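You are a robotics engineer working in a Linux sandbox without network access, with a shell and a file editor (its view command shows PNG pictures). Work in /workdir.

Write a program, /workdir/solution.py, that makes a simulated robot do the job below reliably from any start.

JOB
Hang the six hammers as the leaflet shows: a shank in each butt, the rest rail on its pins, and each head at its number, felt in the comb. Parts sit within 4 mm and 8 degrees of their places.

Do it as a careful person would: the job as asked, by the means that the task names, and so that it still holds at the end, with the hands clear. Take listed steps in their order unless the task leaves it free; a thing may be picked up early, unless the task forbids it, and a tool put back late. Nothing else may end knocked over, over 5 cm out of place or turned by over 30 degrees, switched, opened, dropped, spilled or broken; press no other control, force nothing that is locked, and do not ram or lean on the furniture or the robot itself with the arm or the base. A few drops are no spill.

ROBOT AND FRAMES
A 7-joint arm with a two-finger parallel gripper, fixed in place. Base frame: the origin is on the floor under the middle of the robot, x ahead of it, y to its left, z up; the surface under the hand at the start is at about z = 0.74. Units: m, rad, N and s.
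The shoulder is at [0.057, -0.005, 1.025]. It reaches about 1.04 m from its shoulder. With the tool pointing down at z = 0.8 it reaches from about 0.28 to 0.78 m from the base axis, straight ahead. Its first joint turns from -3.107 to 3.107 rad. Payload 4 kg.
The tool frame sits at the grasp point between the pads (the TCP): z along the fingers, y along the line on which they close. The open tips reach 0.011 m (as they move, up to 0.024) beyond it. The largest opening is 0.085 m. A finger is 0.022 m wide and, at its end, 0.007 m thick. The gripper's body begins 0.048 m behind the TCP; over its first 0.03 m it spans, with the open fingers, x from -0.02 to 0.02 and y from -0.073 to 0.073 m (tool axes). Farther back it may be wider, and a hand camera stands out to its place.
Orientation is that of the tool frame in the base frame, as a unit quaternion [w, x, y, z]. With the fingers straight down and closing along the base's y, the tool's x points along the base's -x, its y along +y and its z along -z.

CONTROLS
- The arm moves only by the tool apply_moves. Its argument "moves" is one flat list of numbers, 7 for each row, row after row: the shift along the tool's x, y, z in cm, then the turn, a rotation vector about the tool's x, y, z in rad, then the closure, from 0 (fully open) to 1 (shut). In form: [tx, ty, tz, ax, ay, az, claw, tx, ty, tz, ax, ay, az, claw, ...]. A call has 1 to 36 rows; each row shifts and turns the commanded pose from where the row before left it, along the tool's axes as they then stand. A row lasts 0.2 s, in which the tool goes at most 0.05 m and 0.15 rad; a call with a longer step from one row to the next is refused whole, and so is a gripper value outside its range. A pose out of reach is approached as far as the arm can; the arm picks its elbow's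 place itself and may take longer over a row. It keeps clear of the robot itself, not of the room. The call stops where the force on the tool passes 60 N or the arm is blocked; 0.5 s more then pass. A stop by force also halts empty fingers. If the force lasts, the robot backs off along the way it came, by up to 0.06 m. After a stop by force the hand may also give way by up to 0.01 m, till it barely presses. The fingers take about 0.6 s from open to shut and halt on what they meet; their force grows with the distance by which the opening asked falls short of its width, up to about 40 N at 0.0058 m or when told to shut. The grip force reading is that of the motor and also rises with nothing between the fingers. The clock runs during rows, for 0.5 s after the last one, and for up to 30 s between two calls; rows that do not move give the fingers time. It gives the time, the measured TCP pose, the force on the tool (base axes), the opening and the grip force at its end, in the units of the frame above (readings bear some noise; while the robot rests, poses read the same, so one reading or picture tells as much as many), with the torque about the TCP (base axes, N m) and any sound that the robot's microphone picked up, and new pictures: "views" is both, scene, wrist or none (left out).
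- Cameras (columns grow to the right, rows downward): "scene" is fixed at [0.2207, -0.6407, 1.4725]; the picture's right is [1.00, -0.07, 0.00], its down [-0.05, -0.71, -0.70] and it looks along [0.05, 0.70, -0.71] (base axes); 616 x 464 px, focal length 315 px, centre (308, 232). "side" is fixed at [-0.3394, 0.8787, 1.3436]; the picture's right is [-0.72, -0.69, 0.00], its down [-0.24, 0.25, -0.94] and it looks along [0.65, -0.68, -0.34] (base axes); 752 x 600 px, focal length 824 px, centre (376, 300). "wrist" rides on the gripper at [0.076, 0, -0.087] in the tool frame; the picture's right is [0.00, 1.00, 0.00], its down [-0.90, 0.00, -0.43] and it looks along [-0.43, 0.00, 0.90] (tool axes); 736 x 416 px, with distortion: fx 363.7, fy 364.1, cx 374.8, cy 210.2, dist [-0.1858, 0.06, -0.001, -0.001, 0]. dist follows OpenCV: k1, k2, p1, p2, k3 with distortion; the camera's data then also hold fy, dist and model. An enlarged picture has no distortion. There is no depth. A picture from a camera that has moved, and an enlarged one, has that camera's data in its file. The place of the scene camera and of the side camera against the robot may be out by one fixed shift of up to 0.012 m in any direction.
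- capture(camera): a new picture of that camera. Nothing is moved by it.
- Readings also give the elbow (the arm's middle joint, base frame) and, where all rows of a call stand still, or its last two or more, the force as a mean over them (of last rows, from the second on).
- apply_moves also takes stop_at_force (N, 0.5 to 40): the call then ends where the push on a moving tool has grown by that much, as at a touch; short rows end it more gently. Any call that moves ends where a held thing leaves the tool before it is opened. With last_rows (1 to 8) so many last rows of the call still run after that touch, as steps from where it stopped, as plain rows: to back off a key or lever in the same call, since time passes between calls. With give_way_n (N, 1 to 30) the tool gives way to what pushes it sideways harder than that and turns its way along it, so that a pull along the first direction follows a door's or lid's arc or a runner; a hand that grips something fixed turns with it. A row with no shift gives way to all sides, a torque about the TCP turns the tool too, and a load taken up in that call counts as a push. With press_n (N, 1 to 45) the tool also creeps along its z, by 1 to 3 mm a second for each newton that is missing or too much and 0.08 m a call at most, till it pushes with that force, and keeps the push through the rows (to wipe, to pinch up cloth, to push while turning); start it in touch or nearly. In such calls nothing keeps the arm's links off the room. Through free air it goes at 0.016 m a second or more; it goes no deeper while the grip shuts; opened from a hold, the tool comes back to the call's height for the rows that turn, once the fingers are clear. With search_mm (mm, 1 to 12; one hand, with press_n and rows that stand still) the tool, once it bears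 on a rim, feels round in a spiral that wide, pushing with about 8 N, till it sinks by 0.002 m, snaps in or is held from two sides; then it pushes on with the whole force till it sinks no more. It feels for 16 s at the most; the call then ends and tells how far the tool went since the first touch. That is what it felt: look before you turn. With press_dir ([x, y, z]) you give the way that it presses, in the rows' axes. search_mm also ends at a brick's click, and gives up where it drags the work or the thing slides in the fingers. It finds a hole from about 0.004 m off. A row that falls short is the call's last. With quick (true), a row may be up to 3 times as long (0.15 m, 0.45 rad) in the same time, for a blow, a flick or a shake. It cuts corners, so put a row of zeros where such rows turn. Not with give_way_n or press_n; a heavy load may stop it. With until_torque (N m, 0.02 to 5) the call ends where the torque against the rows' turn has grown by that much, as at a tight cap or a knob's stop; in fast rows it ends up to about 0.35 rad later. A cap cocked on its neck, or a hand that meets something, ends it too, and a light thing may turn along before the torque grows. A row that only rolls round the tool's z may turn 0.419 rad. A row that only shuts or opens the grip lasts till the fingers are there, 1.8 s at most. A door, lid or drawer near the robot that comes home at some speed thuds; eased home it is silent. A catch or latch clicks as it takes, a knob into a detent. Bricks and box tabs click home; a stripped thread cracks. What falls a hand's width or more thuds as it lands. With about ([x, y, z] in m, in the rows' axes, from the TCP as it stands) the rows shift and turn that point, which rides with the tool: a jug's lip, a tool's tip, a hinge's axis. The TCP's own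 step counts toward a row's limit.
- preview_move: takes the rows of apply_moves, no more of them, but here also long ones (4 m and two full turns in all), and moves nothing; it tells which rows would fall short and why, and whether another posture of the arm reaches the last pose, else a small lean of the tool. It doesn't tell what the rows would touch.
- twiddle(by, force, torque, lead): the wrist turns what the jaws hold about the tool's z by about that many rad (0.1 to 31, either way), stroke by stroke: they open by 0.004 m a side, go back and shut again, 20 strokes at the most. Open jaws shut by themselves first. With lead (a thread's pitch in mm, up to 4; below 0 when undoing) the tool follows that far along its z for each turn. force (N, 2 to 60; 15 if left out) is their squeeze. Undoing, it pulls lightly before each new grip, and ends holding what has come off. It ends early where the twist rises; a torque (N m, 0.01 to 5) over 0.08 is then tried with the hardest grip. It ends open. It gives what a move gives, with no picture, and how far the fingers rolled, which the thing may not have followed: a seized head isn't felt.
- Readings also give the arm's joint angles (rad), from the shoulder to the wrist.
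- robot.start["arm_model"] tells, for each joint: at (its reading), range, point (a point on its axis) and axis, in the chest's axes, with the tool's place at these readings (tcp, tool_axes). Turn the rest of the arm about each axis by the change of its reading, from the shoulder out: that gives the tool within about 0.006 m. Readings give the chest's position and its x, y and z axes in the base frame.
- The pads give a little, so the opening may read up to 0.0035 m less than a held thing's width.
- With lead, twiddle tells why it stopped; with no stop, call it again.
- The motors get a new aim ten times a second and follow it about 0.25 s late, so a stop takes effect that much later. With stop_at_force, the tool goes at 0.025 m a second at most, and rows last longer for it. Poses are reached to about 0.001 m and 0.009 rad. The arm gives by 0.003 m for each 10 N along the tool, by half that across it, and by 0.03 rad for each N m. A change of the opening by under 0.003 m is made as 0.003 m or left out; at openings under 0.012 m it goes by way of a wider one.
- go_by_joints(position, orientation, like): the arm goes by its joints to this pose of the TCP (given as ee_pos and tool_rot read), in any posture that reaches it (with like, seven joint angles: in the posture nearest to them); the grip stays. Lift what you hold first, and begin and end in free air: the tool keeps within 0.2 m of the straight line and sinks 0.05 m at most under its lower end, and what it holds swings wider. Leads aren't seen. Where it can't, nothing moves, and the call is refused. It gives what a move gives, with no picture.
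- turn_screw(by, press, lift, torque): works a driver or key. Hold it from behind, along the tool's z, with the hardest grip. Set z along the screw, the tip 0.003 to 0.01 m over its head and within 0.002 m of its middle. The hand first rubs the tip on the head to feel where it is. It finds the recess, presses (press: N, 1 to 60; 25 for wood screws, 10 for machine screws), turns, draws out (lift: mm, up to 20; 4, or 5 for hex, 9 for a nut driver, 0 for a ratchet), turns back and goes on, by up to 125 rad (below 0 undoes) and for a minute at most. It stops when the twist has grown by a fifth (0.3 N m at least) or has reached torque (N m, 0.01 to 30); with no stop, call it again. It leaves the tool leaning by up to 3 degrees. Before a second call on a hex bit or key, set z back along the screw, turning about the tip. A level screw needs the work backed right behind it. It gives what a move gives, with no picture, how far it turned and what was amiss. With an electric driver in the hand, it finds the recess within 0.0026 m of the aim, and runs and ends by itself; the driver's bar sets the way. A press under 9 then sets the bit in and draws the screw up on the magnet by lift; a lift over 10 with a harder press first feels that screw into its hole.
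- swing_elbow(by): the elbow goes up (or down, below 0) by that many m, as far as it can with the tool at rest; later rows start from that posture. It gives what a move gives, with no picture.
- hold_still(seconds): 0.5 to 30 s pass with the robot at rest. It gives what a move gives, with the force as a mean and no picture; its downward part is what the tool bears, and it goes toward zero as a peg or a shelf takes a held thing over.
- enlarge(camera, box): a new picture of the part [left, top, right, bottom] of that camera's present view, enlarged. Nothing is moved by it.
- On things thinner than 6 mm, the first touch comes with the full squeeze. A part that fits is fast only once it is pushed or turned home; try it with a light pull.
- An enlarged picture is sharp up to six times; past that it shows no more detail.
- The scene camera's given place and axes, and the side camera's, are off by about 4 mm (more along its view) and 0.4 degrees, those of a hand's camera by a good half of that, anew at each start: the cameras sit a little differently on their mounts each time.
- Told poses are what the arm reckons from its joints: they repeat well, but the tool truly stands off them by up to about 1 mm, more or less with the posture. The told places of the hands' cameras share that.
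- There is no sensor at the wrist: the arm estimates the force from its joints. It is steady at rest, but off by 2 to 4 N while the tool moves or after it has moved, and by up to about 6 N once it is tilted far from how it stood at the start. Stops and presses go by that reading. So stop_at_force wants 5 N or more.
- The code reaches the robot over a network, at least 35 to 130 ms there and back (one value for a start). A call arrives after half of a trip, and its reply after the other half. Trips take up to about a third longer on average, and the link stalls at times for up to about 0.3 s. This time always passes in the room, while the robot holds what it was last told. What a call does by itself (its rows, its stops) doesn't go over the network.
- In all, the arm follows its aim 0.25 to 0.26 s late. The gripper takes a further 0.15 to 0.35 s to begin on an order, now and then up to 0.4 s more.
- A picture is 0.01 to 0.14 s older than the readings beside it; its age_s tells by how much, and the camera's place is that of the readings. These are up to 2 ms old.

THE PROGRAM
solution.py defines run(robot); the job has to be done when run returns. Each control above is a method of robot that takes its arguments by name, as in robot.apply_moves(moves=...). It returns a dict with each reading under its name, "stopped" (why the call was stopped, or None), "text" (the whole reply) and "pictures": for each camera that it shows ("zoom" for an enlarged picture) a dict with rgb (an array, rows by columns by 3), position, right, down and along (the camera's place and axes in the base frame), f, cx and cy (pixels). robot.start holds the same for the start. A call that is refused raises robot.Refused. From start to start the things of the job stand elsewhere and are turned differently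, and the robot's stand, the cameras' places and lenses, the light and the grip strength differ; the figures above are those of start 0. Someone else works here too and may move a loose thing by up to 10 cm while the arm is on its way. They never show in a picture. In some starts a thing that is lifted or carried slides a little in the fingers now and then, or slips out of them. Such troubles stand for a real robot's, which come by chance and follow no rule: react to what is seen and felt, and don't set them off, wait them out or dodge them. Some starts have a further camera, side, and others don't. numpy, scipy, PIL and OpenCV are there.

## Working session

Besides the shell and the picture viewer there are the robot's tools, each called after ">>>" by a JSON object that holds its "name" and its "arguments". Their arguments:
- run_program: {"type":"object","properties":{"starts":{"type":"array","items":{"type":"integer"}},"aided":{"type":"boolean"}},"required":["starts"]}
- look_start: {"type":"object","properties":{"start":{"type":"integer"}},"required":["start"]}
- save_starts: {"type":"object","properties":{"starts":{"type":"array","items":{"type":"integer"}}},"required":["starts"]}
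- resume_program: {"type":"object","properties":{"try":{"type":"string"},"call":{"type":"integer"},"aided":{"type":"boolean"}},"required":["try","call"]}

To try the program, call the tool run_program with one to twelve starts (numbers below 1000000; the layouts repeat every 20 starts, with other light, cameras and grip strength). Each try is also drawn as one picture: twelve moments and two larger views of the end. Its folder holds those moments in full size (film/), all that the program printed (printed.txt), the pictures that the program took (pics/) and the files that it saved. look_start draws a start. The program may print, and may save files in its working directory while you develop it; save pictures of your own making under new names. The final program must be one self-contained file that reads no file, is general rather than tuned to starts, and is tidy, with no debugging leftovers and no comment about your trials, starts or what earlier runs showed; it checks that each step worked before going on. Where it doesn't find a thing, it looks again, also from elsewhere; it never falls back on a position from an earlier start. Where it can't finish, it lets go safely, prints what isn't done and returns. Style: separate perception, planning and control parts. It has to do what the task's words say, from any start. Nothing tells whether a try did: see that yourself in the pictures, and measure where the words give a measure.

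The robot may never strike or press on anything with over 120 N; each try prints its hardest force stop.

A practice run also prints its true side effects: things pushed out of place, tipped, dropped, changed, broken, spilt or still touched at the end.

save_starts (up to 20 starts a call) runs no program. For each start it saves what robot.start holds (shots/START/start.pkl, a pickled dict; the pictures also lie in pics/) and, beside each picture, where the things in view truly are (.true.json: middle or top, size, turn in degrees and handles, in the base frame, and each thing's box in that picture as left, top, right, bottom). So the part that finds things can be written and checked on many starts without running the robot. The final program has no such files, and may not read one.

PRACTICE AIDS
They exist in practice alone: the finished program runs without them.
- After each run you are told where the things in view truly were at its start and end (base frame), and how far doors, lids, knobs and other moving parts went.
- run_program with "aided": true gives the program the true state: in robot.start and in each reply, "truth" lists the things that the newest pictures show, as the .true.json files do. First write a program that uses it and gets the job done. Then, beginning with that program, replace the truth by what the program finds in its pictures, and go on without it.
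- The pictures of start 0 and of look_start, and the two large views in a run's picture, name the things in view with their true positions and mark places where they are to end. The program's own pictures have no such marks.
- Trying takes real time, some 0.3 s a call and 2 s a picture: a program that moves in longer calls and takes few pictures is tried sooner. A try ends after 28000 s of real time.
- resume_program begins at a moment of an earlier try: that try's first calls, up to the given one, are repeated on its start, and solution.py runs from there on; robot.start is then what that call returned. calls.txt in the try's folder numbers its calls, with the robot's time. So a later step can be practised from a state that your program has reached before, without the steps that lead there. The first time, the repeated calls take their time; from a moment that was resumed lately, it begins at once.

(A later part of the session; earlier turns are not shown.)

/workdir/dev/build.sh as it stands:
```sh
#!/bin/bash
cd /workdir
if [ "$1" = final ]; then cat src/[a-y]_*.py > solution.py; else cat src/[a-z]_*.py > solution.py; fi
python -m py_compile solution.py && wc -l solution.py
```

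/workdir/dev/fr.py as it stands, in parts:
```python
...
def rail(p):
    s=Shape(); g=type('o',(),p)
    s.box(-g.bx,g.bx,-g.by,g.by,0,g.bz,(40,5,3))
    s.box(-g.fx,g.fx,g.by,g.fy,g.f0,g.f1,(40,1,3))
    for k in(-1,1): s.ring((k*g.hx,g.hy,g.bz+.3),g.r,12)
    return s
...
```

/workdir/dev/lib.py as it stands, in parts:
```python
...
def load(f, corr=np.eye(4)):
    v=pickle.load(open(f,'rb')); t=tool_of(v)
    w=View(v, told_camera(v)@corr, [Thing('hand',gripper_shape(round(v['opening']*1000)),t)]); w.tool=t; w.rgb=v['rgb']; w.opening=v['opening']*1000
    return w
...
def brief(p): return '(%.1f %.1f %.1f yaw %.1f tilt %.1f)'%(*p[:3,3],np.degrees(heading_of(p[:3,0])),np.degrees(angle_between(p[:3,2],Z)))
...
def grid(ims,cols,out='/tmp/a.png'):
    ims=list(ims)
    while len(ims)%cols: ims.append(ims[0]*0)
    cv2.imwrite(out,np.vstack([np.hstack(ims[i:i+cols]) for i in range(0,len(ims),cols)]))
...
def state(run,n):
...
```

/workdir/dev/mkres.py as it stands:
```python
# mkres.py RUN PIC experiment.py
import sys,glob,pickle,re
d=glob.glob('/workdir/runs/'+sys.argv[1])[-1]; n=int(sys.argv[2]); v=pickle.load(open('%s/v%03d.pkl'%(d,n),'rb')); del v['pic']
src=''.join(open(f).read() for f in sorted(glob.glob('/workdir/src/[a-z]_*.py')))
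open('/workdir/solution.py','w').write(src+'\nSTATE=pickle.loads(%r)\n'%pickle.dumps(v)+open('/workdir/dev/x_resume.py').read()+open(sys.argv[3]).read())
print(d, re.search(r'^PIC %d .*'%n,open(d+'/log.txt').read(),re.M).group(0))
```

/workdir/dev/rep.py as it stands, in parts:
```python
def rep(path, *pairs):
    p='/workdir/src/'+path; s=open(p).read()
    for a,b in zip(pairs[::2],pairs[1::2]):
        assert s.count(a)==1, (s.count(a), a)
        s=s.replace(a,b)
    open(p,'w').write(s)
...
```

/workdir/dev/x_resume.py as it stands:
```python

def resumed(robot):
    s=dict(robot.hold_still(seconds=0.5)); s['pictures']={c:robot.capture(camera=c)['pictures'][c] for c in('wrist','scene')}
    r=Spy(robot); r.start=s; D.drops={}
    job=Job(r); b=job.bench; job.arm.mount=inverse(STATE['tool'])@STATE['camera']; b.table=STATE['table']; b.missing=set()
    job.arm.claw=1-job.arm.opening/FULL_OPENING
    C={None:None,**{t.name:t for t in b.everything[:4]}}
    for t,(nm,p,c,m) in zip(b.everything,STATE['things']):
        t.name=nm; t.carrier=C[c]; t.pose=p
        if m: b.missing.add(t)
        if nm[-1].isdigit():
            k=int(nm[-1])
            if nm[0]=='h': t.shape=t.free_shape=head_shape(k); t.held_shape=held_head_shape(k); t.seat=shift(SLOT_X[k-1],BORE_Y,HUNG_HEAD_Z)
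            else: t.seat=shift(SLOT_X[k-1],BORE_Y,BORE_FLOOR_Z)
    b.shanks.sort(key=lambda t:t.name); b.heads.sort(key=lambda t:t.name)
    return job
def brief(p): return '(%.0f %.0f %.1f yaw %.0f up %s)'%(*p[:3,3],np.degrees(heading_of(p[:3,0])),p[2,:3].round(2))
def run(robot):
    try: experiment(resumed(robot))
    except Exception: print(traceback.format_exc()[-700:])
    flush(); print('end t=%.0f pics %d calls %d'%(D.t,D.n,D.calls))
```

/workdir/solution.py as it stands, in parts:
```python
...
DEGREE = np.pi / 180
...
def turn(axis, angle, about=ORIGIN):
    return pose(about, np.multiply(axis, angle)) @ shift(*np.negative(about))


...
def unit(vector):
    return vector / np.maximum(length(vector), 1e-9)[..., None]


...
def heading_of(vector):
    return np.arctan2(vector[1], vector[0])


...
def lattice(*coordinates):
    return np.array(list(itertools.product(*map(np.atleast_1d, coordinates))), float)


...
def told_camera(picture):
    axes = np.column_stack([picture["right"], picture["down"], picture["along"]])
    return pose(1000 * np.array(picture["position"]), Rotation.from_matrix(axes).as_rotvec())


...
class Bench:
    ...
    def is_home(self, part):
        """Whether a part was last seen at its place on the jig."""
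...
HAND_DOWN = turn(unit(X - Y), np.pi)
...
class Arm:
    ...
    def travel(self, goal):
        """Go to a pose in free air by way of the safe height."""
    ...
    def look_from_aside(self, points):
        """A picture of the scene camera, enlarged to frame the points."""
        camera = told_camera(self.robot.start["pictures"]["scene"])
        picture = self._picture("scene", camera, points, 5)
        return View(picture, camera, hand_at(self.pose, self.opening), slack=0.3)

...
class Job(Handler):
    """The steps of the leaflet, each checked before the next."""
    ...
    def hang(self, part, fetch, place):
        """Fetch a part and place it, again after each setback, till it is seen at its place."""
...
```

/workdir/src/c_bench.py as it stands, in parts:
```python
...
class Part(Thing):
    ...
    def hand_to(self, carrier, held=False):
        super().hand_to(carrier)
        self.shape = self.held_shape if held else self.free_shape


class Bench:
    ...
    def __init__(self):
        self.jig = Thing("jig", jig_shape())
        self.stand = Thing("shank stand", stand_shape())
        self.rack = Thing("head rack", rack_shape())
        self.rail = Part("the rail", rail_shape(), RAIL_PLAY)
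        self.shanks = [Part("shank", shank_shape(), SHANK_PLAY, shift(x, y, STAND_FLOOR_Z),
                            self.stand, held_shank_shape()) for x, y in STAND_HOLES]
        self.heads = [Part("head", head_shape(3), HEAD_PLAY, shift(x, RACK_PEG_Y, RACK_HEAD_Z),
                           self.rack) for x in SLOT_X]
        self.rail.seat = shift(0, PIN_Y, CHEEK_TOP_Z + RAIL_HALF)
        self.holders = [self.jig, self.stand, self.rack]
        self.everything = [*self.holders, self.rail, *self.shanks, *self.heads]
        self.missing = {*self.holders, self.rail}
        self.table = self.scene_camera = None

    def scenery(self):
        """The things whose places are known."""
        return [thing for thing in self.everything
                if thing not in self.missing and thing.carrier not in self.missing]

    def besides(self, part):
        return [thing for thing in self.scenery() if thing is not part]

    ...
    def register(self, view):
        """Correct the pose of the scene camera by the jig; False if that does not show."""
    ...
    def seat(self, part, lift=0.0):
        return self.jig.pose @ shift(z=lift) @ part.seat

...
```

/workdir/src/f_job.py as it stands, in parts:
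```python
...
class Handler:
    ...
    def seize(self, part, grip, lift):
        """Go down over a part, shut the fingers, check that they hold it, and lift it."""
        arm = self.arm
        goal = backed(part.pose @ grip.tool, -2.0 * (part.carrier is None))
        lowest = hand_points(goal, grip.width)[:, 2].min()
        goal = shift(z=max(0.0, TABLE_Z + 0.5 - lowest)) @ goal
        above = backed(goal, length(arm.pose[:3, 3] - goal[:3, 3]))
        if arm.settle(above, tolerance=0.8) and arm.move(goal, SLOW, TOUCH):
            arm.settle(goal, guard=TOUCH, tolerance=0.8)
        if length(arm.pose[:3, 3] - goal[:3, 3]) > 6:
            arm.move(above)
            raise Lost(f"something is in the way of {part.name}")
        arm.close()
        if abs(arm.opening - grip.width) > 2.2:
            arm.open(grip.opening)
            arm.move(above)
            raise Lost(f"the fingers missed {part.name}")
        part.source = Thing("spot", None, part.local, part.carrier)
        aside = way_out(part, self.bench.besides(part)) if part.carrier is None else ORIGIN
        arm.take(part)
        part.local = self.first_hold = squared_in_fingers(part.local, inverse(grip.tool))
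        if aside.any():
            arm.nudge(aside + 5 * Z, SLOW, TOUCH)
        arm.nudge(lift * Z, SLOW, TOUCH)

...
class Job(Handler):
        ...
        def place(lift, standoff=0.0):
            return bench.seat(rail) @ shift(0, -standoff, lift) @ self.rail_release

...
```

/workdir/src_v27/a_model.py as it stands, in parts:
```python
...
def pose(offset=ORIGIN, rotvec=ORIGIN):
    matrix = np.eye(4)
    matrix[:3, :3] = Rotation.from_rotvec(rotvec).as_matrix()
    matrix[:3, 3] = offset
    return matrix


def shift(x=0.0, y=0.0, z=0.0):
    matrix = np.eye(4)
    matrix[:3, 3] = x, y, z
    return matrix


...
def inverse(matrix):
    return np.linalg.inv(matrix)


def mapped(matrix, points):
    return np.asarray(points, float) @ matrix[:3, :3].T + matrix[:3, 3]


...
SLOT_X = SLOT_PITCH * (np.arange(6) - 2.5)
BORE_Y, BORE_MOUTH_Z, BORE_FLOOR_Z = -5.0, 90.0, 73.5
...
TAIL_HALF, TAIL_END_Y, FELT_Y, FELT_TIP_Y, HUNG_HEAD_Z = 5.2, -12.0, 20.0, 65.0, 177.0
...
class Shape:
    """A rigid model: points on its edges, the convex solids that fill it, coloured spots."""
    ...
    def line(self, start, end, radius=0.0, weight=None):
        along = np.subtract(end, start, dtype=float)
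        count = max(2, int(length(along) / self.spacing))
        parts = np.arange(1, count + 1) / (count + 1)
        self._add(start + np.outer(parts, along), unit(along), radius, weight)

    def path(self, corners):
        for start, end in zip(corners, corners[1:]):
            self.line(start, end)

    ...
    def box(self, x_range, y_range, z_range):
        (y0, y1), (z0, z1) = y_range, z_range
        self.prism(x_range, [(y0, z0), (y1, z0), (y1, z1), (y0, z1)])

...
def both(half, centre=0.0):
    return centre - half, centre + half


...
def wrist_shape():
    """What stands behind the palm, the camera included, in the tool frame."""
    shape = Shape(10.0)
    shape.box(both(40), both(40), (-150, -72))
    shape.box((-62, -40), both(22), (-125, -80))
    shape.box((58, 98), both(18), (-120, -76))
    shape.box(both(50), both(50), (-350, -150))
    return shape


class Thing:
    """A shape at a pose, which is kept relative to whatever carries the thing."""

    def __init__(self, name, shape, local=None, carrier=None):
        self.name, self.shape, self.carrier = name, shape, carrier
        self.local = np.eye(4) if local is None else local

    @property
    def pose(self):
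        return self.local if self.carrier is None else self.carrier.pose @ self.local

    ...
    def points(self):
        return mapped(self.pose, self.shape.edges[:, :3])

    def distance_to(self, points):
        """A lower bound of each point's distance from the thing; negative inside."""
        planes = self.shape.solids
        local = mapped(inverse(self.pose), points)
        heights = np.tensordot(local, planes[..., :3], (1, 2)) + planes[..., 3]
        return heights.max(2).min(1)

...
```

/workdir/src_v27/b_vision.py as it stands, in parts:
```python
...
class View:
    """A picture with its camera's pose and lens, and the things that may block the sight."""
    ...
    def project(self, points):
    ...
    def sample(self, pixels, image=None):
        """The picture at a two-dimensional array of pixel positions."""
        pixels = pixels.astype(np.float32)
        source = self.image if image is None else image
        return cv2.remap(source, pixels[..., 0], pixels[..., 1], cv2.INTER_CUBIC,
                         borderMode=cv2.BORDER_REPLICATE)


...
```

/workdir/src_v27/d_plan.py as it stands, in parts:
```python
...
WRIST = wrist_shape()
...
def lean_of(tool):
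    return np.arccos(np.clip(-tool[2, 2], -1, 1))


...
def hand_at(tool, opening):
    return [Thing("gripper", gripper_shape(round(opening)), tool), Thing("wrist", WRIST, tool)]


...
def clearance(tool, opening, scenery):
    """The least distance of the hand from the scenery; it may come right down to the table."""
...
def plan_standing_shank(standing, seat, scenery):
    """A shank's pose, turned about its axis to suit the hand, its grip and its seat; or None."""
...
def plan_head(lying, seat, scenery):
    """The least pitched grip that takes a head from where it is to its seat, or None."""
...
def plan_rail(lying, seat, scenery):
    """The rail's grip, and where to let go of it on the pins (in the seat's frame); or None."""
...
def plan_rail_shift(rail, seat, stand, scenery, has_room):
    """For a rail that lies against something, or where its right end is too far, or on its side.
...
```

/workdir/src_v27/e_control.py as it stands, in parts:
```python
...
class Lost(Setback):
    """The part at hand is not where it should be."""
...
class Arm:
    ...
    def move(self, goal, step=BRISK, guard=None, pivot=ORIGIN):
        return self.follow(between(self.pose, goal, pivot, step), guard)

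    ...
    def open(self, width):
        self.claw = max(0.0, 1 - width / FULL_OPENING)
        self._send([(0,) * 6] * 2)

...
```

View /tmp/a.png

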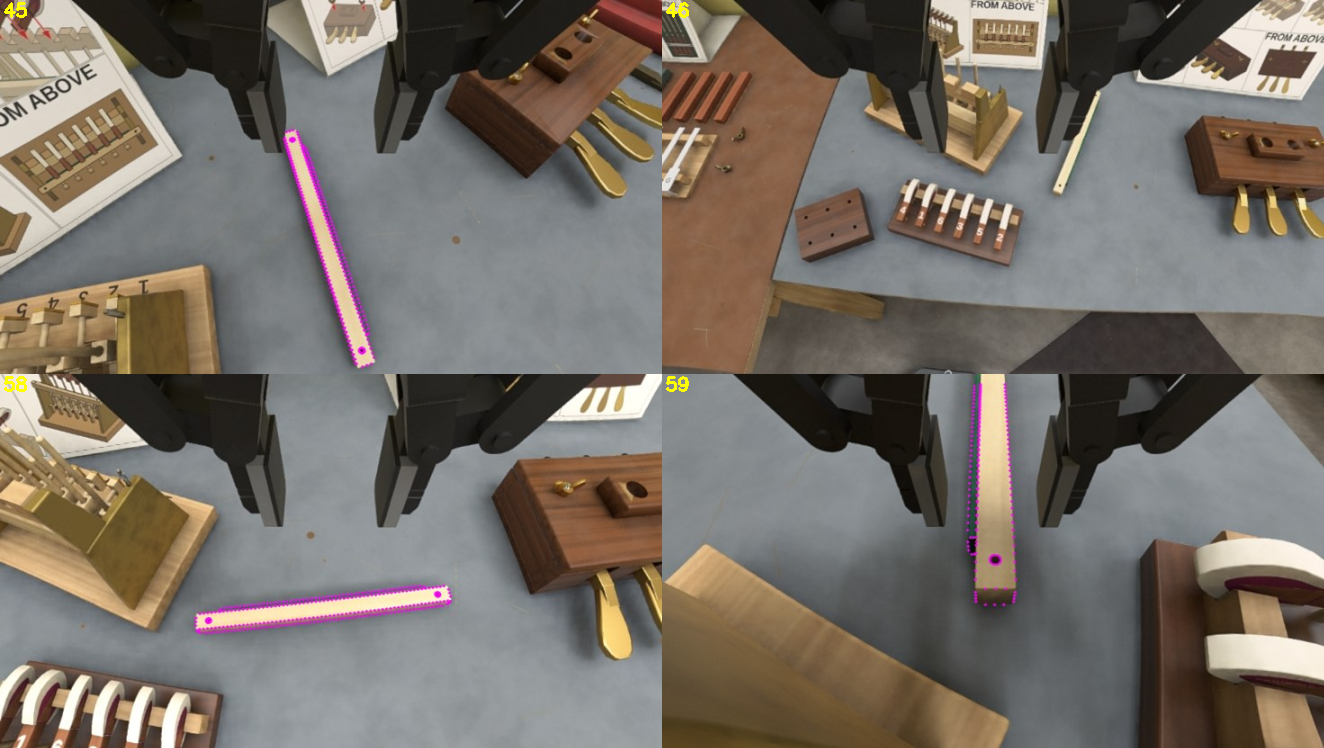

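```bash
cd /workdir; cat > dev/t23.py <<'E'
exec(open('/workdir/dev/lib.py').read())
b,hand,held,w,s,T=state('032_start512',59)
for z in (0,-13.6,-25):
    tool=shift(z=z)@hand.pose
    print('dz',z,'clear',round(clearance(tool,36,b.besides(b.rail)),1),'lean',np.degrees(lean_of(tool)).round(0))
    for part in hand_at(tool,36):
        for th in (b.jig,b.rack):
            P=th.points(); d=part.distance_to(P); i=d.argmin()
            print('  ',part.name,th.name,d[i].round(1),'in tool',mapped(inverse(tool),P[i]).round(0),'in thing',mapped(inverse(th.pose),P[i]).round(0))
E
python dev/t23.py; grep -B3 "in the way" runs/032_start512/log.txt | grep stopped | cut -c1-70; ls runs/032_start512/film | head -20; python - <<'E'
import cv2,numpy as np
ims=[cv2.imread('/workdir/runs/032_start512/film.png')]
print(ims[0].shape); cv2.imwrite('/tmp/a.png',ims[0][:600])
E
```

```text
dz 0 clear 7.8 lean 5.0
   gripper jig 24.5 in tool [ 43.  93. -70.] in thing [-119.  -27.  118.]
   gripper head rack 34.2 in tool [ 42. -66.  28.] in thing [69. 47. 19.]
   wrist jig 8.2 in tool [ 76.  26. -69.] in thing [-119.   48.  113.]
   wrist head rack 72.4 in tool [168. -58.  -4.] in thing [-59.  27.  39.]
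dz -13.6 clear 5.6 lean 5.0
   gripper jig 25.0 in tool [ 44.  89. -84.] in thing [-119.  -22.  118.]
   gripper head rack 33.4 in tool [ 44. -65.  14.] in thing [65. 47. 19.]
   wrist jig 6.6 in tool [ 76.  25. -73.] in thing [-119.   49.  104.]
   wrist head rack 60.3 in tool [152. -73. -16.] in thing [-41.  16.  39.]
dz -25 clear 4.6 lean 5.0
   gripper jig 24.9 in tool [45. 55. -0.] in thing [-140.    5.   23.]
   gripper head rack 32.0 in tool [ 51. -64.   2.] in thing [57. 47. 19.]
   wrist jig 5.0 in tool [ 77.  23. -75.] in thing [-119.   51.   94.]
   wrist head rack 49.4 in tool [145. -63. -27.] in thing [-37.  27.  39.]
  mv 7 g [ 625.5 -179.   778.7] F [-3.1  0.7 -1. ] op 36.4 S582 e0.3 q
  mv 7 g [ 623.3 -179.9  780. ] F [-1.   0.5 -0.6] op 36.4 S585 e0.3 q
  mv 7 g [ 624.5 -177.9  779.2] F [-0.9 -0.1 -0.7] op 36.0 S583 e0.3 q
  mv 7 g [ 625.3 -178.3  779.4] F [-0.9  0.3  0.1] op 35.7 S585 e0.3 q
  mv 7 g [ 625.8 -178.1  779. ] F [-1.4  0.7 -0.9] op 36.4 S584 e0.3 q
  mv 7 g [ 625.8 -178.1  778.9] F [-2.2 -1.5 -0.8] op 35.7 S583 e0.3 q
  mv 7 g [ 625.8 -177.4  779.5] F [-2.1 -1.  -0.8] op 36.4 S583 e0.3 q
  mv 7 g [ 622.4 -180.7  780.8] F [-0.8 -0.9 -1.3] op 35.7 S586 e0.3 q
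  mv 7 g [ 623.  -180.4  779.4] F [-2.7 -0.4  2.1] op 36.4 S584 e0.3 q
00_0s.png
01_40s.png
02_75s.png
03_111s.png
04_154s.png
05_217s.png
06_315s.png
07_452s.png
08_665s.png
09_793s.png
10_936s.png
11_1057s.png
(1000, 1280, 3)
```

View /tmp/a.png

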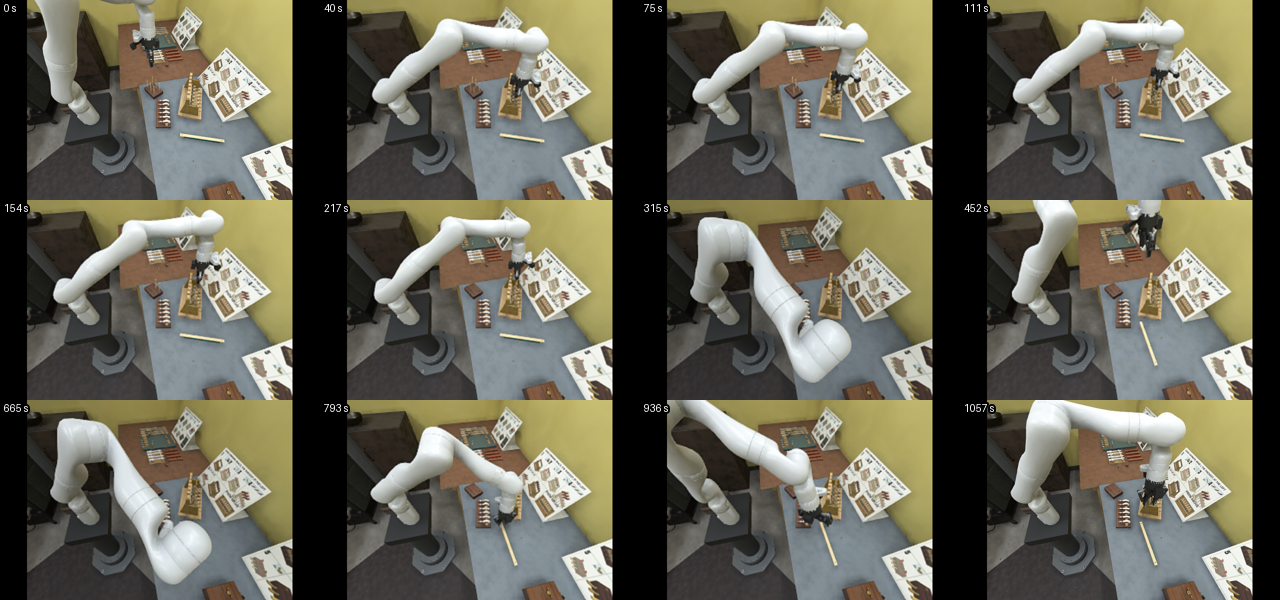

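```bash
cd /workdir; cat > dev/t24.py <<'E'
exec(open('/workdir/dev/lib.py').read())
def draw(s,tool,shape):
    im=np.ascontiguousarray(s.image.clip(0,255).astype(np.uint8)[...,::-1])
    for u in s.project(mapped(tool,shape.edges[:,:3])): cv2.circle(im,tuple(int(round(c*16)) for c in u),18,(255,0,255),-1,cv2.LINE_AA,4)
    return im
ims=[]
for run,n in (('029_start306',18),('029_start306',17),('032_start512',9),('032_start513',10)):
    b,hand,held,w,s,T=state(run,n)
    if s is None: print(run,n,'none'); continue
    b.register(s); ims.append(draw(s,hand.pose,WRIST))
    print(run,n,'tool axes',hand.pose[:3,:3].round(2).T.tolist())
grid(ims,2)
E
python dev/t24.py
```

```text
029_start306 18 tool axes [[-0.82, 0.08, -0.57], [0.09, 1.0, 0.0], [0.57, -0.05, -0.82]]
029_start306 17 tool axes [[-0.82, 0.09, -0.56], [0.1, 0.99, 0.0], [0.56, -0.06, -0.83]]
032_start512 9 none
032_start513 10 tool axes [[-0.99, -0.07, -0.09], [-0.07, 1.0, -0.01], [0.09, -0.0, -1.0]]
```

View /tmp/a.png

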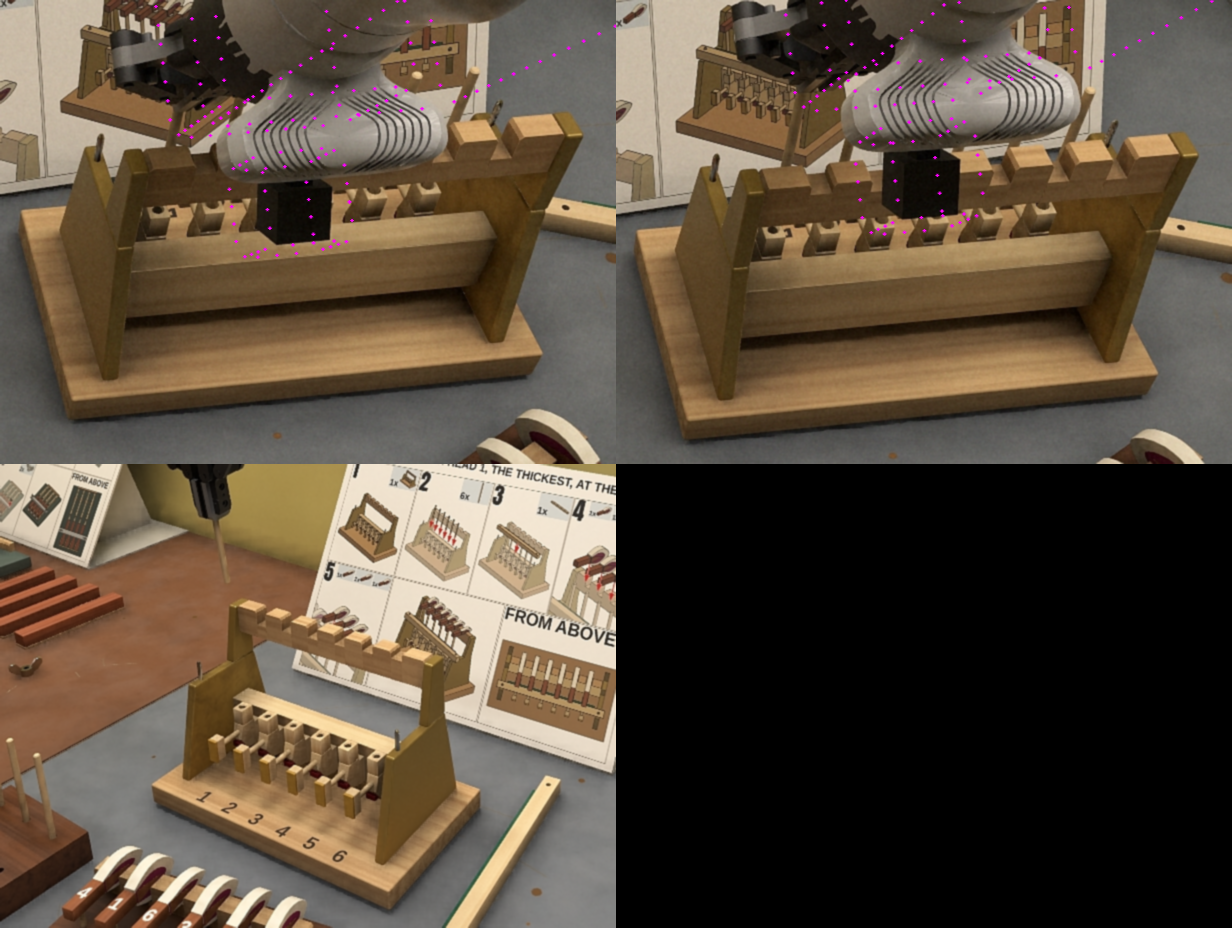

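```bash
cd /workdir; cat > dev/x_wrist.py <<'E'
def work(s):
    arm=s.arm; arm.open(36); cam=told_camera(arm.robot.start['pictures']['scene'])
    for k,roll in enumerate((0,90,-90)):
        mid=np.array([480.,-60,1150]); sight=unit(mid-cam[:3,3]); h=heading_of(sight)
        tool=shift(*mid)@turn(Z,h-np.pi/2)@turn(X,-np.arcsin(-sight[2]))@turn(Z,roll*DEGREE)@HAND_DOWN@shift(z=130)
        arm.travel(tool)
        v=arm.look_from_aside(mapped(arm.pose,lattice((-110,110),(-110,110),(-260,20))))
        pickle.dump(dict(rgb=v.rgb,pic=v.pic,tool=arm.pose),open('w%d.pkl'%k,'wb'))
Job.work=work
E
dev/build.sh; cat dev/x_wrist.py >> solution.py
```

```text
2181 solution.py
```

>>> {"name": "run_program", "arguments": {"starts": [0], "aided": true}}

```text
start 0: the program ran to its end; ended at 20 s after 8 calls; force stops 0; side effects: none; picture: runs/033_start0/film.png
truly, at the start (base frame, m): hammer jig middle [0.609, 0.059, 0.828], turned -76.0 degrees; hammer shank middle [0.346, 0.266, 0.802], turned -85.0 degrees; felt hammer head middle [0.413, 0.067, 0.779], turned -93.0 degrees; hammer shank middle [0.394, 0.27, 0.802], turned -85.0 degrees; felt hammer head middle [0.407, -0.061, 0.779], turned -93.0 degrees; hammer shank middle [0.35, 0.226, 0.802], turned -85.0 degrees; felt hammer head middle [0.41, 0.003, 0.779], turned -93.0 degrees; hammer shank middle [0.398, 0.231, 0.802], turned -85.0 degrees; felt hammer head middle [0.415, 0.099, 0.779], turned -93.0 degrees; hammer shank middle [0.354, 0.186, 0.802], turned -85.0 degrees; felt hammer head middle [0.408, -0.029, 0.779], turned -93.0 degrees; hammer shank middle [0.402, 0.191, 0.802], turned -85.0 degrees; felt hammer head middle [0.412, 0.035, 0.779], turned -93.0 degrees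; hammer rest rail middle [0.609, -0.236, 0.748], turned 176.0 degrees; head rack middle [0.407, 0.02, 0.761], turned -93.0 degrees; shank stand middle [0.374, 0.228, 0.755], turned -85.0 degrees
truly, at the end (base frame, m): hammer jig middle [0.609, 0.059, 0.828], turned -76.0 degrees; hammer shank middle [0.346, 0.266, 0.802], turned -85.0 degrees; felt hammer head middle [0.413, 0.067, 0.779], turned -93.0 degrees; hammer shank middle [0.394, 0.27, 0.802], turned -85.0 degrees; felt hammer head middle [0.407, -0.061, 0.779], turned -93.0 degrees; hammer shank middle [0.35, 0.226, 0.802], turned -85.0 degrees; felt hammer head middle [0.41, 0.003, 0.779], turned -93.0 degrees; hammer shank middle [0.398, 0.231, 0.802], turned -85.0 degrees; felt hammer head middle [0.415, 0.099, 0.779], turned -93.0 degrees; hammer shank middle [0.354, 0.186, 0.802], turned -85.0 degrees; felt hammer head middle [0.408, -0.029, 0.779], turned -93.0 degrees; hammer shank middle [0.402, 0.191, 0.802], turned -85.0 degrees; felt hammer head middle [0.412, 0.035, 0.779], turned -93.0 degrees; hammer rest rail middle [0.609, -0.236, 0.748], turned 176.0 degrees; head rack middle [0.407, 0.02, 0.761], turned -93.0 degrees; brass wing nut middle [0.595, -0.443, 0.822], turned -90.0 degrees
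drops {}
end t=20 pics 0 calls 8
```

```bash
cd /workdir; cat > dev/t25.py <<'E'
exec(open('/workdir/dev/lib.py').read())
d=sorted(glob.glob('/workdir/runs/*_start0'))[-1]; ims=[]
for k in range(3):
    w=pickle.load(open(d+'/w%d.pkl'%k,'rb')); v=View(w['pic'],told_camera(w['pic'])); tool=w['tool']
    sight=unit(mapped(inverse(tool),v.eye)-(0,0,-130)); print(k,sight.round(2))
    ax=0 if abs(sight[1])>abs(sight[0]) else 1
    U,V=np.meshgrid(np.arange(-120,120,.5),np.arange(-270,40,.5)); P=np.zeros(U.shape+(3,)); P[...,ax]=U; P[...,2]=V
    if ax==1: P[...,0]=55
    im=np.ascontiguousarray(v.sample(v.project(mapped(tool,P))).clip(0,255).astype(np.uint8)[...,::-1])
    for pl in WRIST.blocks:
        c=np.array(pl[1]); a,b_=c.min(0),c.max(0)
        cv2.rectangle(im,(int(2*(a[ax]+120)),int(2*(a[2]+270))),(int(2*(b_[ax]+120)),int(2*(b_[2]+270))),(255,0,255),1)
    for u in range(-100,101,20): cv2.line(im,(2*(u+120),0),(2*(u+120),8),(0,255,255)); cv2.putText(im,str(u),(2*(u+120)-12,22),0,.35,(0,255,255))
    for z in range(-240,21,20): cv2.line(im,(0,2*(z+270)),(8,2*(z+270)),(0,255,255)); cv2.putText(im,str(z),(10,2*(z+270)+4),0,.35,(0,255,255))
    ims.append(im)
grid(ims,3)
E
python dev/t25.py
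```

```text
0 [ 1. -0. -0.]
1 [0.   1.   0.01]
2 [ 0.   -1.   -0.01]
```

View /tmp/a.png

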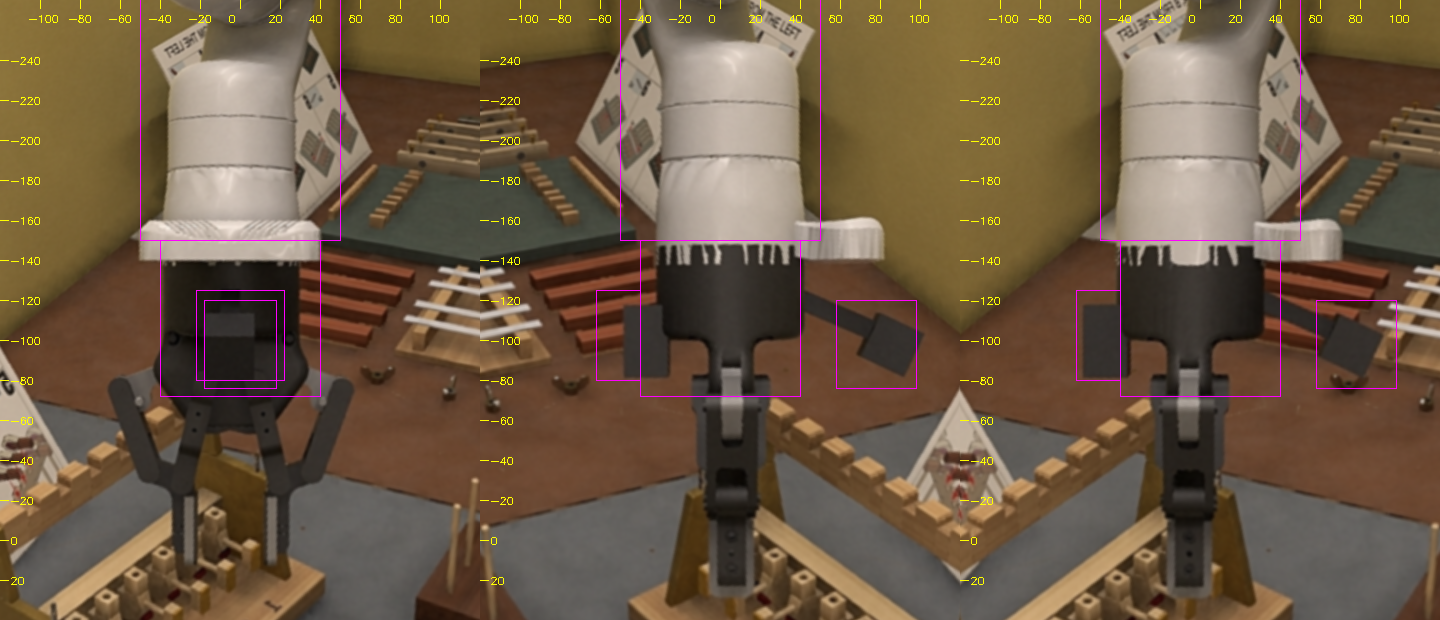

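```bash
cd /workdir; python - <<'E'
exec(open('/workdir/dev/rep.py').read())
rep('a_model.py','''    shape.box((58, 98), both(18), (-120, -76))
    shape.box(both(50), both(50), (-350, -150))
    return shape
''','''    shape.box((58, 98), both(18), (-120, -76))
    shape.box((40, 78), both(47), (-165, -138))
    shape.box(both(50), both(50), (-350, -150))
    return shape


def obstacle_shape():
    """Stands for something unseen that stopped the hand: a block in its wrist's place."""
    shape = Shape(5.0)
    shape.colour = None
    shape.box(both(10), both(10), (-120, -100))
    return shape
''')
rep('c_bench.py','''        self.table = self.scene_camera = None
''','''        self.obstacles = []  # felt on the way to a part; the first may have been chance
        self.table = self.scene_camera = None
''','''        return [thing for thing in self.everything
                if thing not in self.missing''','''        return [thing for thing in self.everything + self.obstacles[1:]
                if thing not in self.missing''')
rep('f_job.py','''            arm.move(above)
            raise Lost(f"something is in the way of {part.name}")
''','''            self.bench.obstacles.append(Thing("obstacle", obstacle_shape(), goal))
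            arm.move(above)
            raise Lost(f"something is in the way of {part.name}")
        self.bench.obstacles.clear()
''')
E
cat dev/t10.py; time python dev/t10.py > /tmp/new10.txt; sed "s#/workdir/dev/lib.py').read()#/workdir/dev/lib.py').read().replace('/workdir/src/','/workdir/src_v27/')#" dev/t10.py > /tmp/t10old.py; python /tmp/t10old.py > /tmp/old10.txt; diff /tmp/old10.txt /tmp/new10.txt | cut -c1-220; head -3 /tmp/new10.txt | cut -c1-220
```

```text
exec(open('/workdir/dev/lib.py').read())
for i in range(20):
    b=true_bench(i); b.number_shanks(); out=[]
    for h,n in zip(b.heads,(4,1,6,3,5,2)): h.name='head %d'%n; h.seat=shift(SLOT_X[n-1],BORE_Y,HUNG_HEAD_Z); h.shape=h.free_shape=head_shape(n)
    b.heads.sort(key=lambda h:h.name); t0=time.time()
    for s in b.shanks:
        p=plan_standing_shank(s.pose,b.seat(s),b.besides(s)); out.append(None if p is None else round(np.degrees(lean_of(p[1].tool)))); s.hand_to(b.jig); s.local=s.seat
    p=plan_rail(b.rail.pose,b.seat(b.rail),b.besides(b.rail)); out.append(p is not None)
    if p is None:
        sc=b.besides(b.rail)
        p=plan_rail_shift(b.rail,b.seat(b.rail),sc,lambda pts,hp: min(t.distance_to(pts*(1,1,0)+745*Z).min() for t in b.holders)>25); out.append(None if p is None else (brief(b.rail.pose),brief(p[1]@inverse(p[0].tool)),p[0].tool[:3,3].round()))
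    b.rail.hand_to(b.jig); b.rail.local=b.rail.seat
    for h in b.heads:
        g=plan_head(h.pose,b.seat(h),b.besides(h)); out.append(None if g is None else (round(np.degrees(lean_of(g.tool))),round(mapped(g.tool,9*Z)[2]))); h.hand_to(b.jig); h.local=h.seat
    print(i,*out,'%.1fs'%(time.time()-t0))
0 0 0 0 0 0 0 True (0, 0) (0, 0) (0, 0) (0, 0) (0, 0) (0, 0) 0.2s
1 0 0 0 0 0 0 True None None None None None None 0.1s
2 0 0 0 0 0 0 True None None None None None None 0.1sTraceback (most recent call last):
  File "/workdir/dev/t10.py", line 11, in <module>
    p=plan_rail_shift(b.rail,b.seat(b.rail),sc,lambda pts,hp: min(t.distance_to(pts*(1,1,0)+745*Z).min() for t in b.holders)>25); out.append(None if p is None else (brief(b.rail.pose),brief(p[1]@inverse(p[0].tool)),p[0].tool[:3,3].round()))
TypeError: plan_rail_shift() missing 1 required positional argument: 'has_room'

real	0m2.137s
user	0m2.228s
sys	0m0.080s
Traceback (most recent call last):
  File "/tmp/t10old.py", line 11, in <module>
    p=plan_rail_shift(b.rail,b.seat(b.rail),sc,lambda pts,hp: min(t.distance_to(pts*(1,1,0)+745*Z).min() for t in b.holders)>25); out.append(None if p is None else (brief(b.rail.pose),brief(p[1]@inverse(p[0].tool)),p[0].tool[:3,3].round()))
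TypeError: plan_rail_shift() missing 1 required positional argument: 'has_room'
```

```bash
cd /workdir; cat > dev/t26.py <<'E'
import sys,os
exec(open('/workdir/dev/lib.py').read().replace('/workdir/src/','/workdir/%s/'%sys.argv[1]))
runs={int(d.split('start')[1])%20:os.path.basename(d) for d in sorted(glob.glob('/workdir/runs/0[23]*')) if os.path.exists(d+'/v008.pkl') and 'start306' not in d}
for i in sorted(runs):
    b=state(runs[i],8)[0]; out=[]
    for t in b.shanks+b.heads:
        k=int(t.name[-1]); t.seat=shift(SLOT_X[k-1],BORE_Y,HUNG_HEAD_Z if t in b.heads else BORE_FLOOR_Z)
    b.shanks.sort(key=lambda t:t.name); b.heads.sort(key=lambda t:t.name)
    for s in b.shanks:
        p=plan_standing_shank(s.pose,b.seat(s),b.besides(s)); out.append(None if p is None else round(np.degrees(lean_of(p[1].tool)))); s.hand_to(b.jig); s.local=s.seat
    for flip in (0,np.pi):
        b.rail.pose=b.rail.pose@turn(Z,flip); sc=b.besides(b.rail)
        p=plan_rail(b.rail.pose,b.seat(b.rail),sc); out.append('shift' if p is None else (round(p[0].tool[0,3]),round(np.degrees(lean_of(p[0].tool)))))
        if p is None:
            p=plan_rail_shift(b.rail,b.seat(b.rail),b.stand,sc,lambda pts,hp: min(t.distance_to(pts*(1,1,0)+745*Z).min() for t in b.holders)>25); out.append(None if p is None else brief(p[1]@inverse(p[0].tool))[:22])
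    b.rail.hand_to(b.jig); b.rail.local=b.rail.seat
    for h in b.heads:
        g=plan_head(h.pose,b.seat(h),b.besides(h)); out.append(None if g is None else (round(np.degrees(lean_of(g.tool))),round(mapped(g.tool,9*Z)[2]))); h.hand_to(b.jig); h.local=h.seat
    print(i,*[str(o).replace(' ','') for o in out])
E
python dev/t26.py src > /tmp/new.txt & python dev/t26.py src_v27 > /tmp/old.txt; wait; wc -l /tmp/new.txt; grep -c None /tmp/new.txt; diff /tmp/old.txt /tmp/new.txt | cut -c1-200
```

```text
3 /tmp/new.txt
0Traceback (most recent call last):
  File "/workdir/dev/t26.py", line 7, in <module>
    k=int(t.name[-1]); t.seat=shift(SLOT_X[k-1],BORE_Y,HUNG_HEAD_Z if t in b.heads else BORE_FLOOR_Z)
ValueError: invalid literal for int() with base 10: 'k'
Traceback (most recent call last):
  File "/workdir/dev/t26.py", line 7, in <module>
    k=int(t.name[-1]); t.seat=shift(SLOT_X[k-1],BORE_Y,HUNG_HEAD_Z if t in b.heads else BORE_FLOOR_Z)
ValueError: invalid literal for int() with base 10: 'k'
```

```bash
cd /workdir; sed -i "s/b=state(runs\[i\],8)\[0\]; out=\[\]/import re; n=int(re.search(r'== fetch_shank.*?PIC (\\\\d+)',open('\/workdir\/runs\/'+runs[i]+'\/log.txt').read(),re.S).group(1)); b=state(runs[i],n)[0]; out=[]/" dev/t26.py; python dev/t26.py src > /tmp/new.txt & python dev/t26.py src_v27 > /tmp/old.txt; wait; wc -l /tmp/new.txt; grep -c None /tmp/new.txt; diff /tmp/old.txt /tmp/new.txt | cut -c1-200
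```

```text
2 /tmp/new.txt
0Traceback (most recent call last):
  File "/workdir/dev/t26.py", line 5, in <module>
    import re; n=int(re.search(r'== fetch_shank.*?PIC (\d+)',open('/workdir/runs/'+runs[i]+'/log.txt').read(),re.S).group(1)); b=state(runs[i],n)[0]; out=[]
                     ^^^^^^^^^^^^^^^^^^^^^^^^^^^^^^^^^^^^^^^^^^^^^^^^^^^^^^^^^^^^^^^^^^^^^^^^^^^^^^^^^^^^^^^^^^^^^^^^^^^^
AttributeError: 'NoneType' object has no attribute 'group'
Traceback (most recent call last):
  File "/workdir/dev/t26.py", line 5, in <module>
    import re; n=int(re.search(r'== fetch_shank.*?PIC (\d+)',open('/workdir/runs/'+runs[i]+'/log.txt').read(),re.S).group(1)); b=state(runs[i],n)[0]; out=[]
                     ^^^^^^^^^^^^^^^^^^^^^^^^^^^^^^^^^^^^^^^^^^^^^^^^^^^^^^^^^^^^^^^^^^^^^^^^^^^^^^^^^^^^^^^^^^^^^^^^^^^^
AttributeError: 'NoneType' object has no attribute 'group'
```

```bash
cd /workdir; sed -i "s/and 'start306' not in d}/and '== read_heads' in open(d+'\/log.txt').read() and '== fetch_shank shank 1' in open(d+'\/log.txt').read()}/" dev/t26.py; python dev/t26.py src > /tmp/new.txt & python dev/t26.py src_v27 > /tmp/old.txt; wait; cut -d' ' -f1 /tmp/new.txt | tr '\n' ' '; grep -c None /tmp/new.txt; diff /tmp/old.txt /tmp/new.txt | cut -c1-200
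```

```text
0 1 2 3 4 5 6 7 8 9 10 11 12 13 14 15 16 17 18 19 0
7c7
< 6 8 8 10 10 12 14 shift (660.0-240.0747.0ya (-109,25) (8,0) (8,0) (10,0) (10,0) (12,0) (14,0)
---
> 6 8 8 10 10 12 14 shift (660.0-200.0747.0ya (-109,25) (8,0) (8,0) (10,0) (10,0) (12,0) (14,0)
```

```bash
cd /workdir; cat > dev/x_512.py <<'E'
def experiment(job):
    b=job.bench
    job.hang(b.rail,job.fetch_rail,job.place_rail); print('home',b.is_home(b.rail))
E
python dev/mkres.py 032_start512 58 dev/x_512.py; sed -i '/shape.box((40, 78), both(47), (-165, -138))/d' solution.py; sed -n 203,208p runs/032_start512/calls.txt
```

```text
/workdir/runs/032_start512 PIC 58 f=363 t=342 call 206
203 332.4 s apply_moves
204 340.3 s apply_moves
205 342.3 s apply_moves
206 342.4 s capture
207 343.6 s apply_moves
208 351.7 s apply_moves
```

>>> {"name": "resume_program", "arguments": {"try": "032_start512", "call": 206, "aided": true}}

```text
start 512: the program ran to its end; ended at 688 s after 153 calls; force stops 0; side effects: none; picture: runs/034_start512/film.png
truly, at the start (base frame, m): hammer jig middle [0.744, -0.011, 0.828], turned 64.0 degrees; hammer shank middle [0.461, 0.17, 0.802], turned -64.0 degrees; felt hammer head middle [0.54, -0.018, 0.779], turned -102.0 degrees; hammer shank middle [0.504, 0.191, 0.802], turned -64.0 degrees; felt hammer head middle [0.513, -0.143, 0.779], turned -102.0 degrees; hammer shank middle [0.479, 0.134, 0.802], turned -64.0 degrees; felt hammer head middle [0.527, -0.08, 0.779], turned -102.0 degrees; hammer shank middle [0.522, 0.155, 0.802], turned -64.0 degrees; felt hammer head middle [0.547, 0.013, 0.779], turned -102.0 degrees; hammer shank middle [0.497, 0.098, 0.802], turned -64.0 degrees; felt hammer head middle [0.52, -0.112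, 0.779], turned -102.0 degrees; hammer shank middle [0.54, 0.119, 0.802], turned -64.0 degrees; felt hammer head middle [0.533, -0.049, 0.779], turned -102.0 degrees; hammer rest rail middle [0.709, -0.282, 0.748], turned 159.0 degrees; shank stand middle [0.501, 0.144, 0.755], turned -64.0 degrees; head rack middle [0.526, -0.064, 0.761], turned -102.0 degrees
truly, at the end (base frame, m): hammer jig middle [0.744, -0.011, 0.828], turned 64.0 degrees; hammer shank middle [0.714, -0.085, 0.866], turned -97.0 degrees; felt hammer head middle [0.54, -0.018, 0.779], turned -102.0 degrees; hammer shank middle [0.756, 0.001, 0.866], turned -87.0 degrees; felt hammer head middle [0.513, -0.143, 0.779], turned -102.0 degrees; hammer shank middle [0.728, -0.057, 0.866], turned -86.0 degrees; felt hammer head middle [0.527, -0.08, 0.779], turned -102.0 degrees; hammer shank middle [0.77, 0.03, 0.866], turned -80.0 degrees; felt hammer head middle [0.547, 0.013, 0.779], turned -102.0 degrees; hammer shank middle [0.742, -0.028, 0.866], turned -77.0 degrees; felt hammer head middle [0.52, -0.112, 0.779], turned -102.0 degrees; hammer shank middle [0.784, 0.059, 0.866], turned -73.0 degrees; felt hammer head middle [0.533, -0.049, 0.779], turned -102.0 degrees; hammer rest rail middle [0.762, -0.02, 0.866], turned 64.0 degrees; head rack middle [0.526, -0.064, 0.761], turned -102.0 degrees; leaflet middle [0.986, 0.0, 0.873], turned -90.0 degrees
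t=366 pic 2 call 12 setback: something is in the way of the rail
t=451 pic 14 call 45 setback: something is in the way of the rail
home True
end t=688 pics 46 calls 150
```

```bash
cd /workdir; python dev/mkres.py 032_start512 58 dev/x_512.py
```

```text
/workdir/runs/032_start512 PIC 58 f=363 t=342 call 206
```

>>> {"name": "resume_program", "arguments": {"try": "032_start512", "call": 206, "aided": true}}

```text
start 512: the program ran to its end; ended at 739 s after 166 calls; force stops 0; side effects: none; picture: runs/035_start512/film.png
truly, at the start (base frame, m): hammer jig middle [0.744, -0.011, 0.828], turned 64.0 degrees; hammer shank middle [0.461, 0.17, 0.802], turned -64.0 degrees; felt hammer head middle [0.54, -0.018, 0.779], turned -102.0 degrees; hammer shank middle [0.504, 0.191, 0.802], turned -64.0 degrees; felt hammer head middle [0.513, -0.143, 0.779], turned -102.0 degrees; hammer shank middle [0.479, 0.134, 0.802], turned -64.0 degrees; felt hammer head middle [0.527, -0.08, 0.779], turned -102.0 degrees; hammer shank middle [0.522, 0.155, 0.802], turned -64.0 degrees; felt hammer head middle [0.547, 0.013, 0.779], turned -102.0 degrees; hammer shank middle [0.497, 0.098, 0.802], turned -64.0 degrees; felt hammer head middle [0.52, -0.112, 0.779], turned -102.0 degrees; hammer shank middle [0.54, 0.119, 0.802], turned -64.0 degrees; felt hammer head middle [0.533, -0.049, 0.779], turned -102.0 degrees; hammer rest rail middle [0.709, -0.282, 0.748], turned 159.0 degrees; shank stand middle [0.501, 0.144, 0.755], turned -64.0 degrees; head rack middle [0.526, -0.064, 0.761], turned -102.0 degrees
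truly, at the end (base frame, m): hammer jig middle [0.744, -0.011, 0.828], turned 64.0 degrees; hammer shank middle [0.714, -0.085, 0.866], turned -97.0 degrees; felt hammer head middle [0.54, -0.018, 0.779], turned -102.0 degrees; hammer shank middle [0.756, 0.001, 0.866], turned -87.0 degrees; felt hammer head middle [0.513, -0.143, 0.779], turned -102.0 degrees; hammer shank middle [0.728, -0.057, 0.866], turned -86.0 degrees; felt hammer head middle [0.527, -0.08, 0.779], turned -102.0 degrees; hammer shank middle [0.77, 0.03, 0.866], turned -80.0 degrees; felt hammer head middle [0.547, 0.013, 0.779], turned -102.0 degrees; hammer shank middle [0.742, -0.028, 0.866], turned -77.0 degrees; felt hammer head middle [0.52, -0.112, 0.779], turned -102.0 degrees; hammer shank middle [0.784, 0.059, 0.866], turned -73.0 degrees; felt hammer head middle [0.533, -0.049, 0.779], turned -102.0 degrees; hammer rest rail middle [0.762, -0.02, 0.866], turned -116.0 degrees; head rack middle [0.526, -0.064, 0.761], turned -102.0 degrees; leaflet middle [0.986, 0.0, 0.873], turned -90.0 degrees
t=488 pic 15 call 58 setback: the rail slipped out of the fingers
home True
end t=739 pics 45 calls 163
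```

```bash
cd /workdir; grep -n "^==\|^!!" runs/035_start512/log.txt | tr '\n' ';' | cut -c1-700; echo; n=$(grep -n "slipped out" runs/035_start512/log.txt | head -1 | cut -d: -f1); sed -n "$((n-9)),$((n))p" runs/035_start512/log.txt | sed 's/ S[0-9]* e[0-9.]* q[-0-9. ]*//' | cut -c1-170; python - <<'E'
import cv2,numpy as np
a=cv2.imread('/workdir/runs/034_start512/o046.jpg'); b=cv2.imread('/workdir/runs/035_start512/o045.jpg')
cv2.imwrite('/tmp/a.png',np.hstack([a,b]))
E
```

```text
1:== fetch_rail the rail;7:== shift_part the rail ;21:== lay_down  33.7;26:== let_go  33.7 35;29:== search the rail;32:== find ;75:== fetch_rail the rail;93:!! SETBACK the rail slipped out of the fingers;94:== search the rail;97:== find ;136:== fetch_rail the rail;137:== shift_part the rail ;152:== lay_down  30.0;160:== let_go  30.0 35;163:== search the rail;166:== find ;211:== fetch_rail the rail;232:== place_rail the rail;241:== check_hold  27;266:== let_go jig 27 30;

  mv 5   [ 622.7 -218.7  792.7] F [-1.4 -0.4 -1.6] op 36.0
PIC 15 f=363 t=478 call 52
   fit e rail q=0.82 [-0.2  0.9  0.3] [-0.  -0.1  0.1] 1
  mv 2   [ 622.6 -218.7  792.7] F [-0.8 -0.4 -1.4] op 36.0
  mv 7 g [ 622.7 -218.7  765.9] F [-1.4 -1.3 -0.8] op 36.0
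  mv 2 g [ 623.  -218.6  767. ] F [-1.4 -1.3 -0.8] op 36.0
  mv 2   [ 623.1 -218.6  767.1] F [-1.2 -0.9 -0.2] op 19.6
  mv 6 g [ 623.  -218.2  787.1] F [-1.7  0.  -1.6] op 19.6held@jig [-331.2  -25.6   28.5] [   0.1   -0.9 -154.4]  
  mv 12   [ 624.1 -218.8  921. ] F [-1.4 -0.2 -0.6] op 0.0held@jig [-331.7  -26.4  162.4] [   0.1   -0.6 -154.2] stopped in row 4: the held thing left th 
!! SETBACK the rail slipped out of the fingers
```

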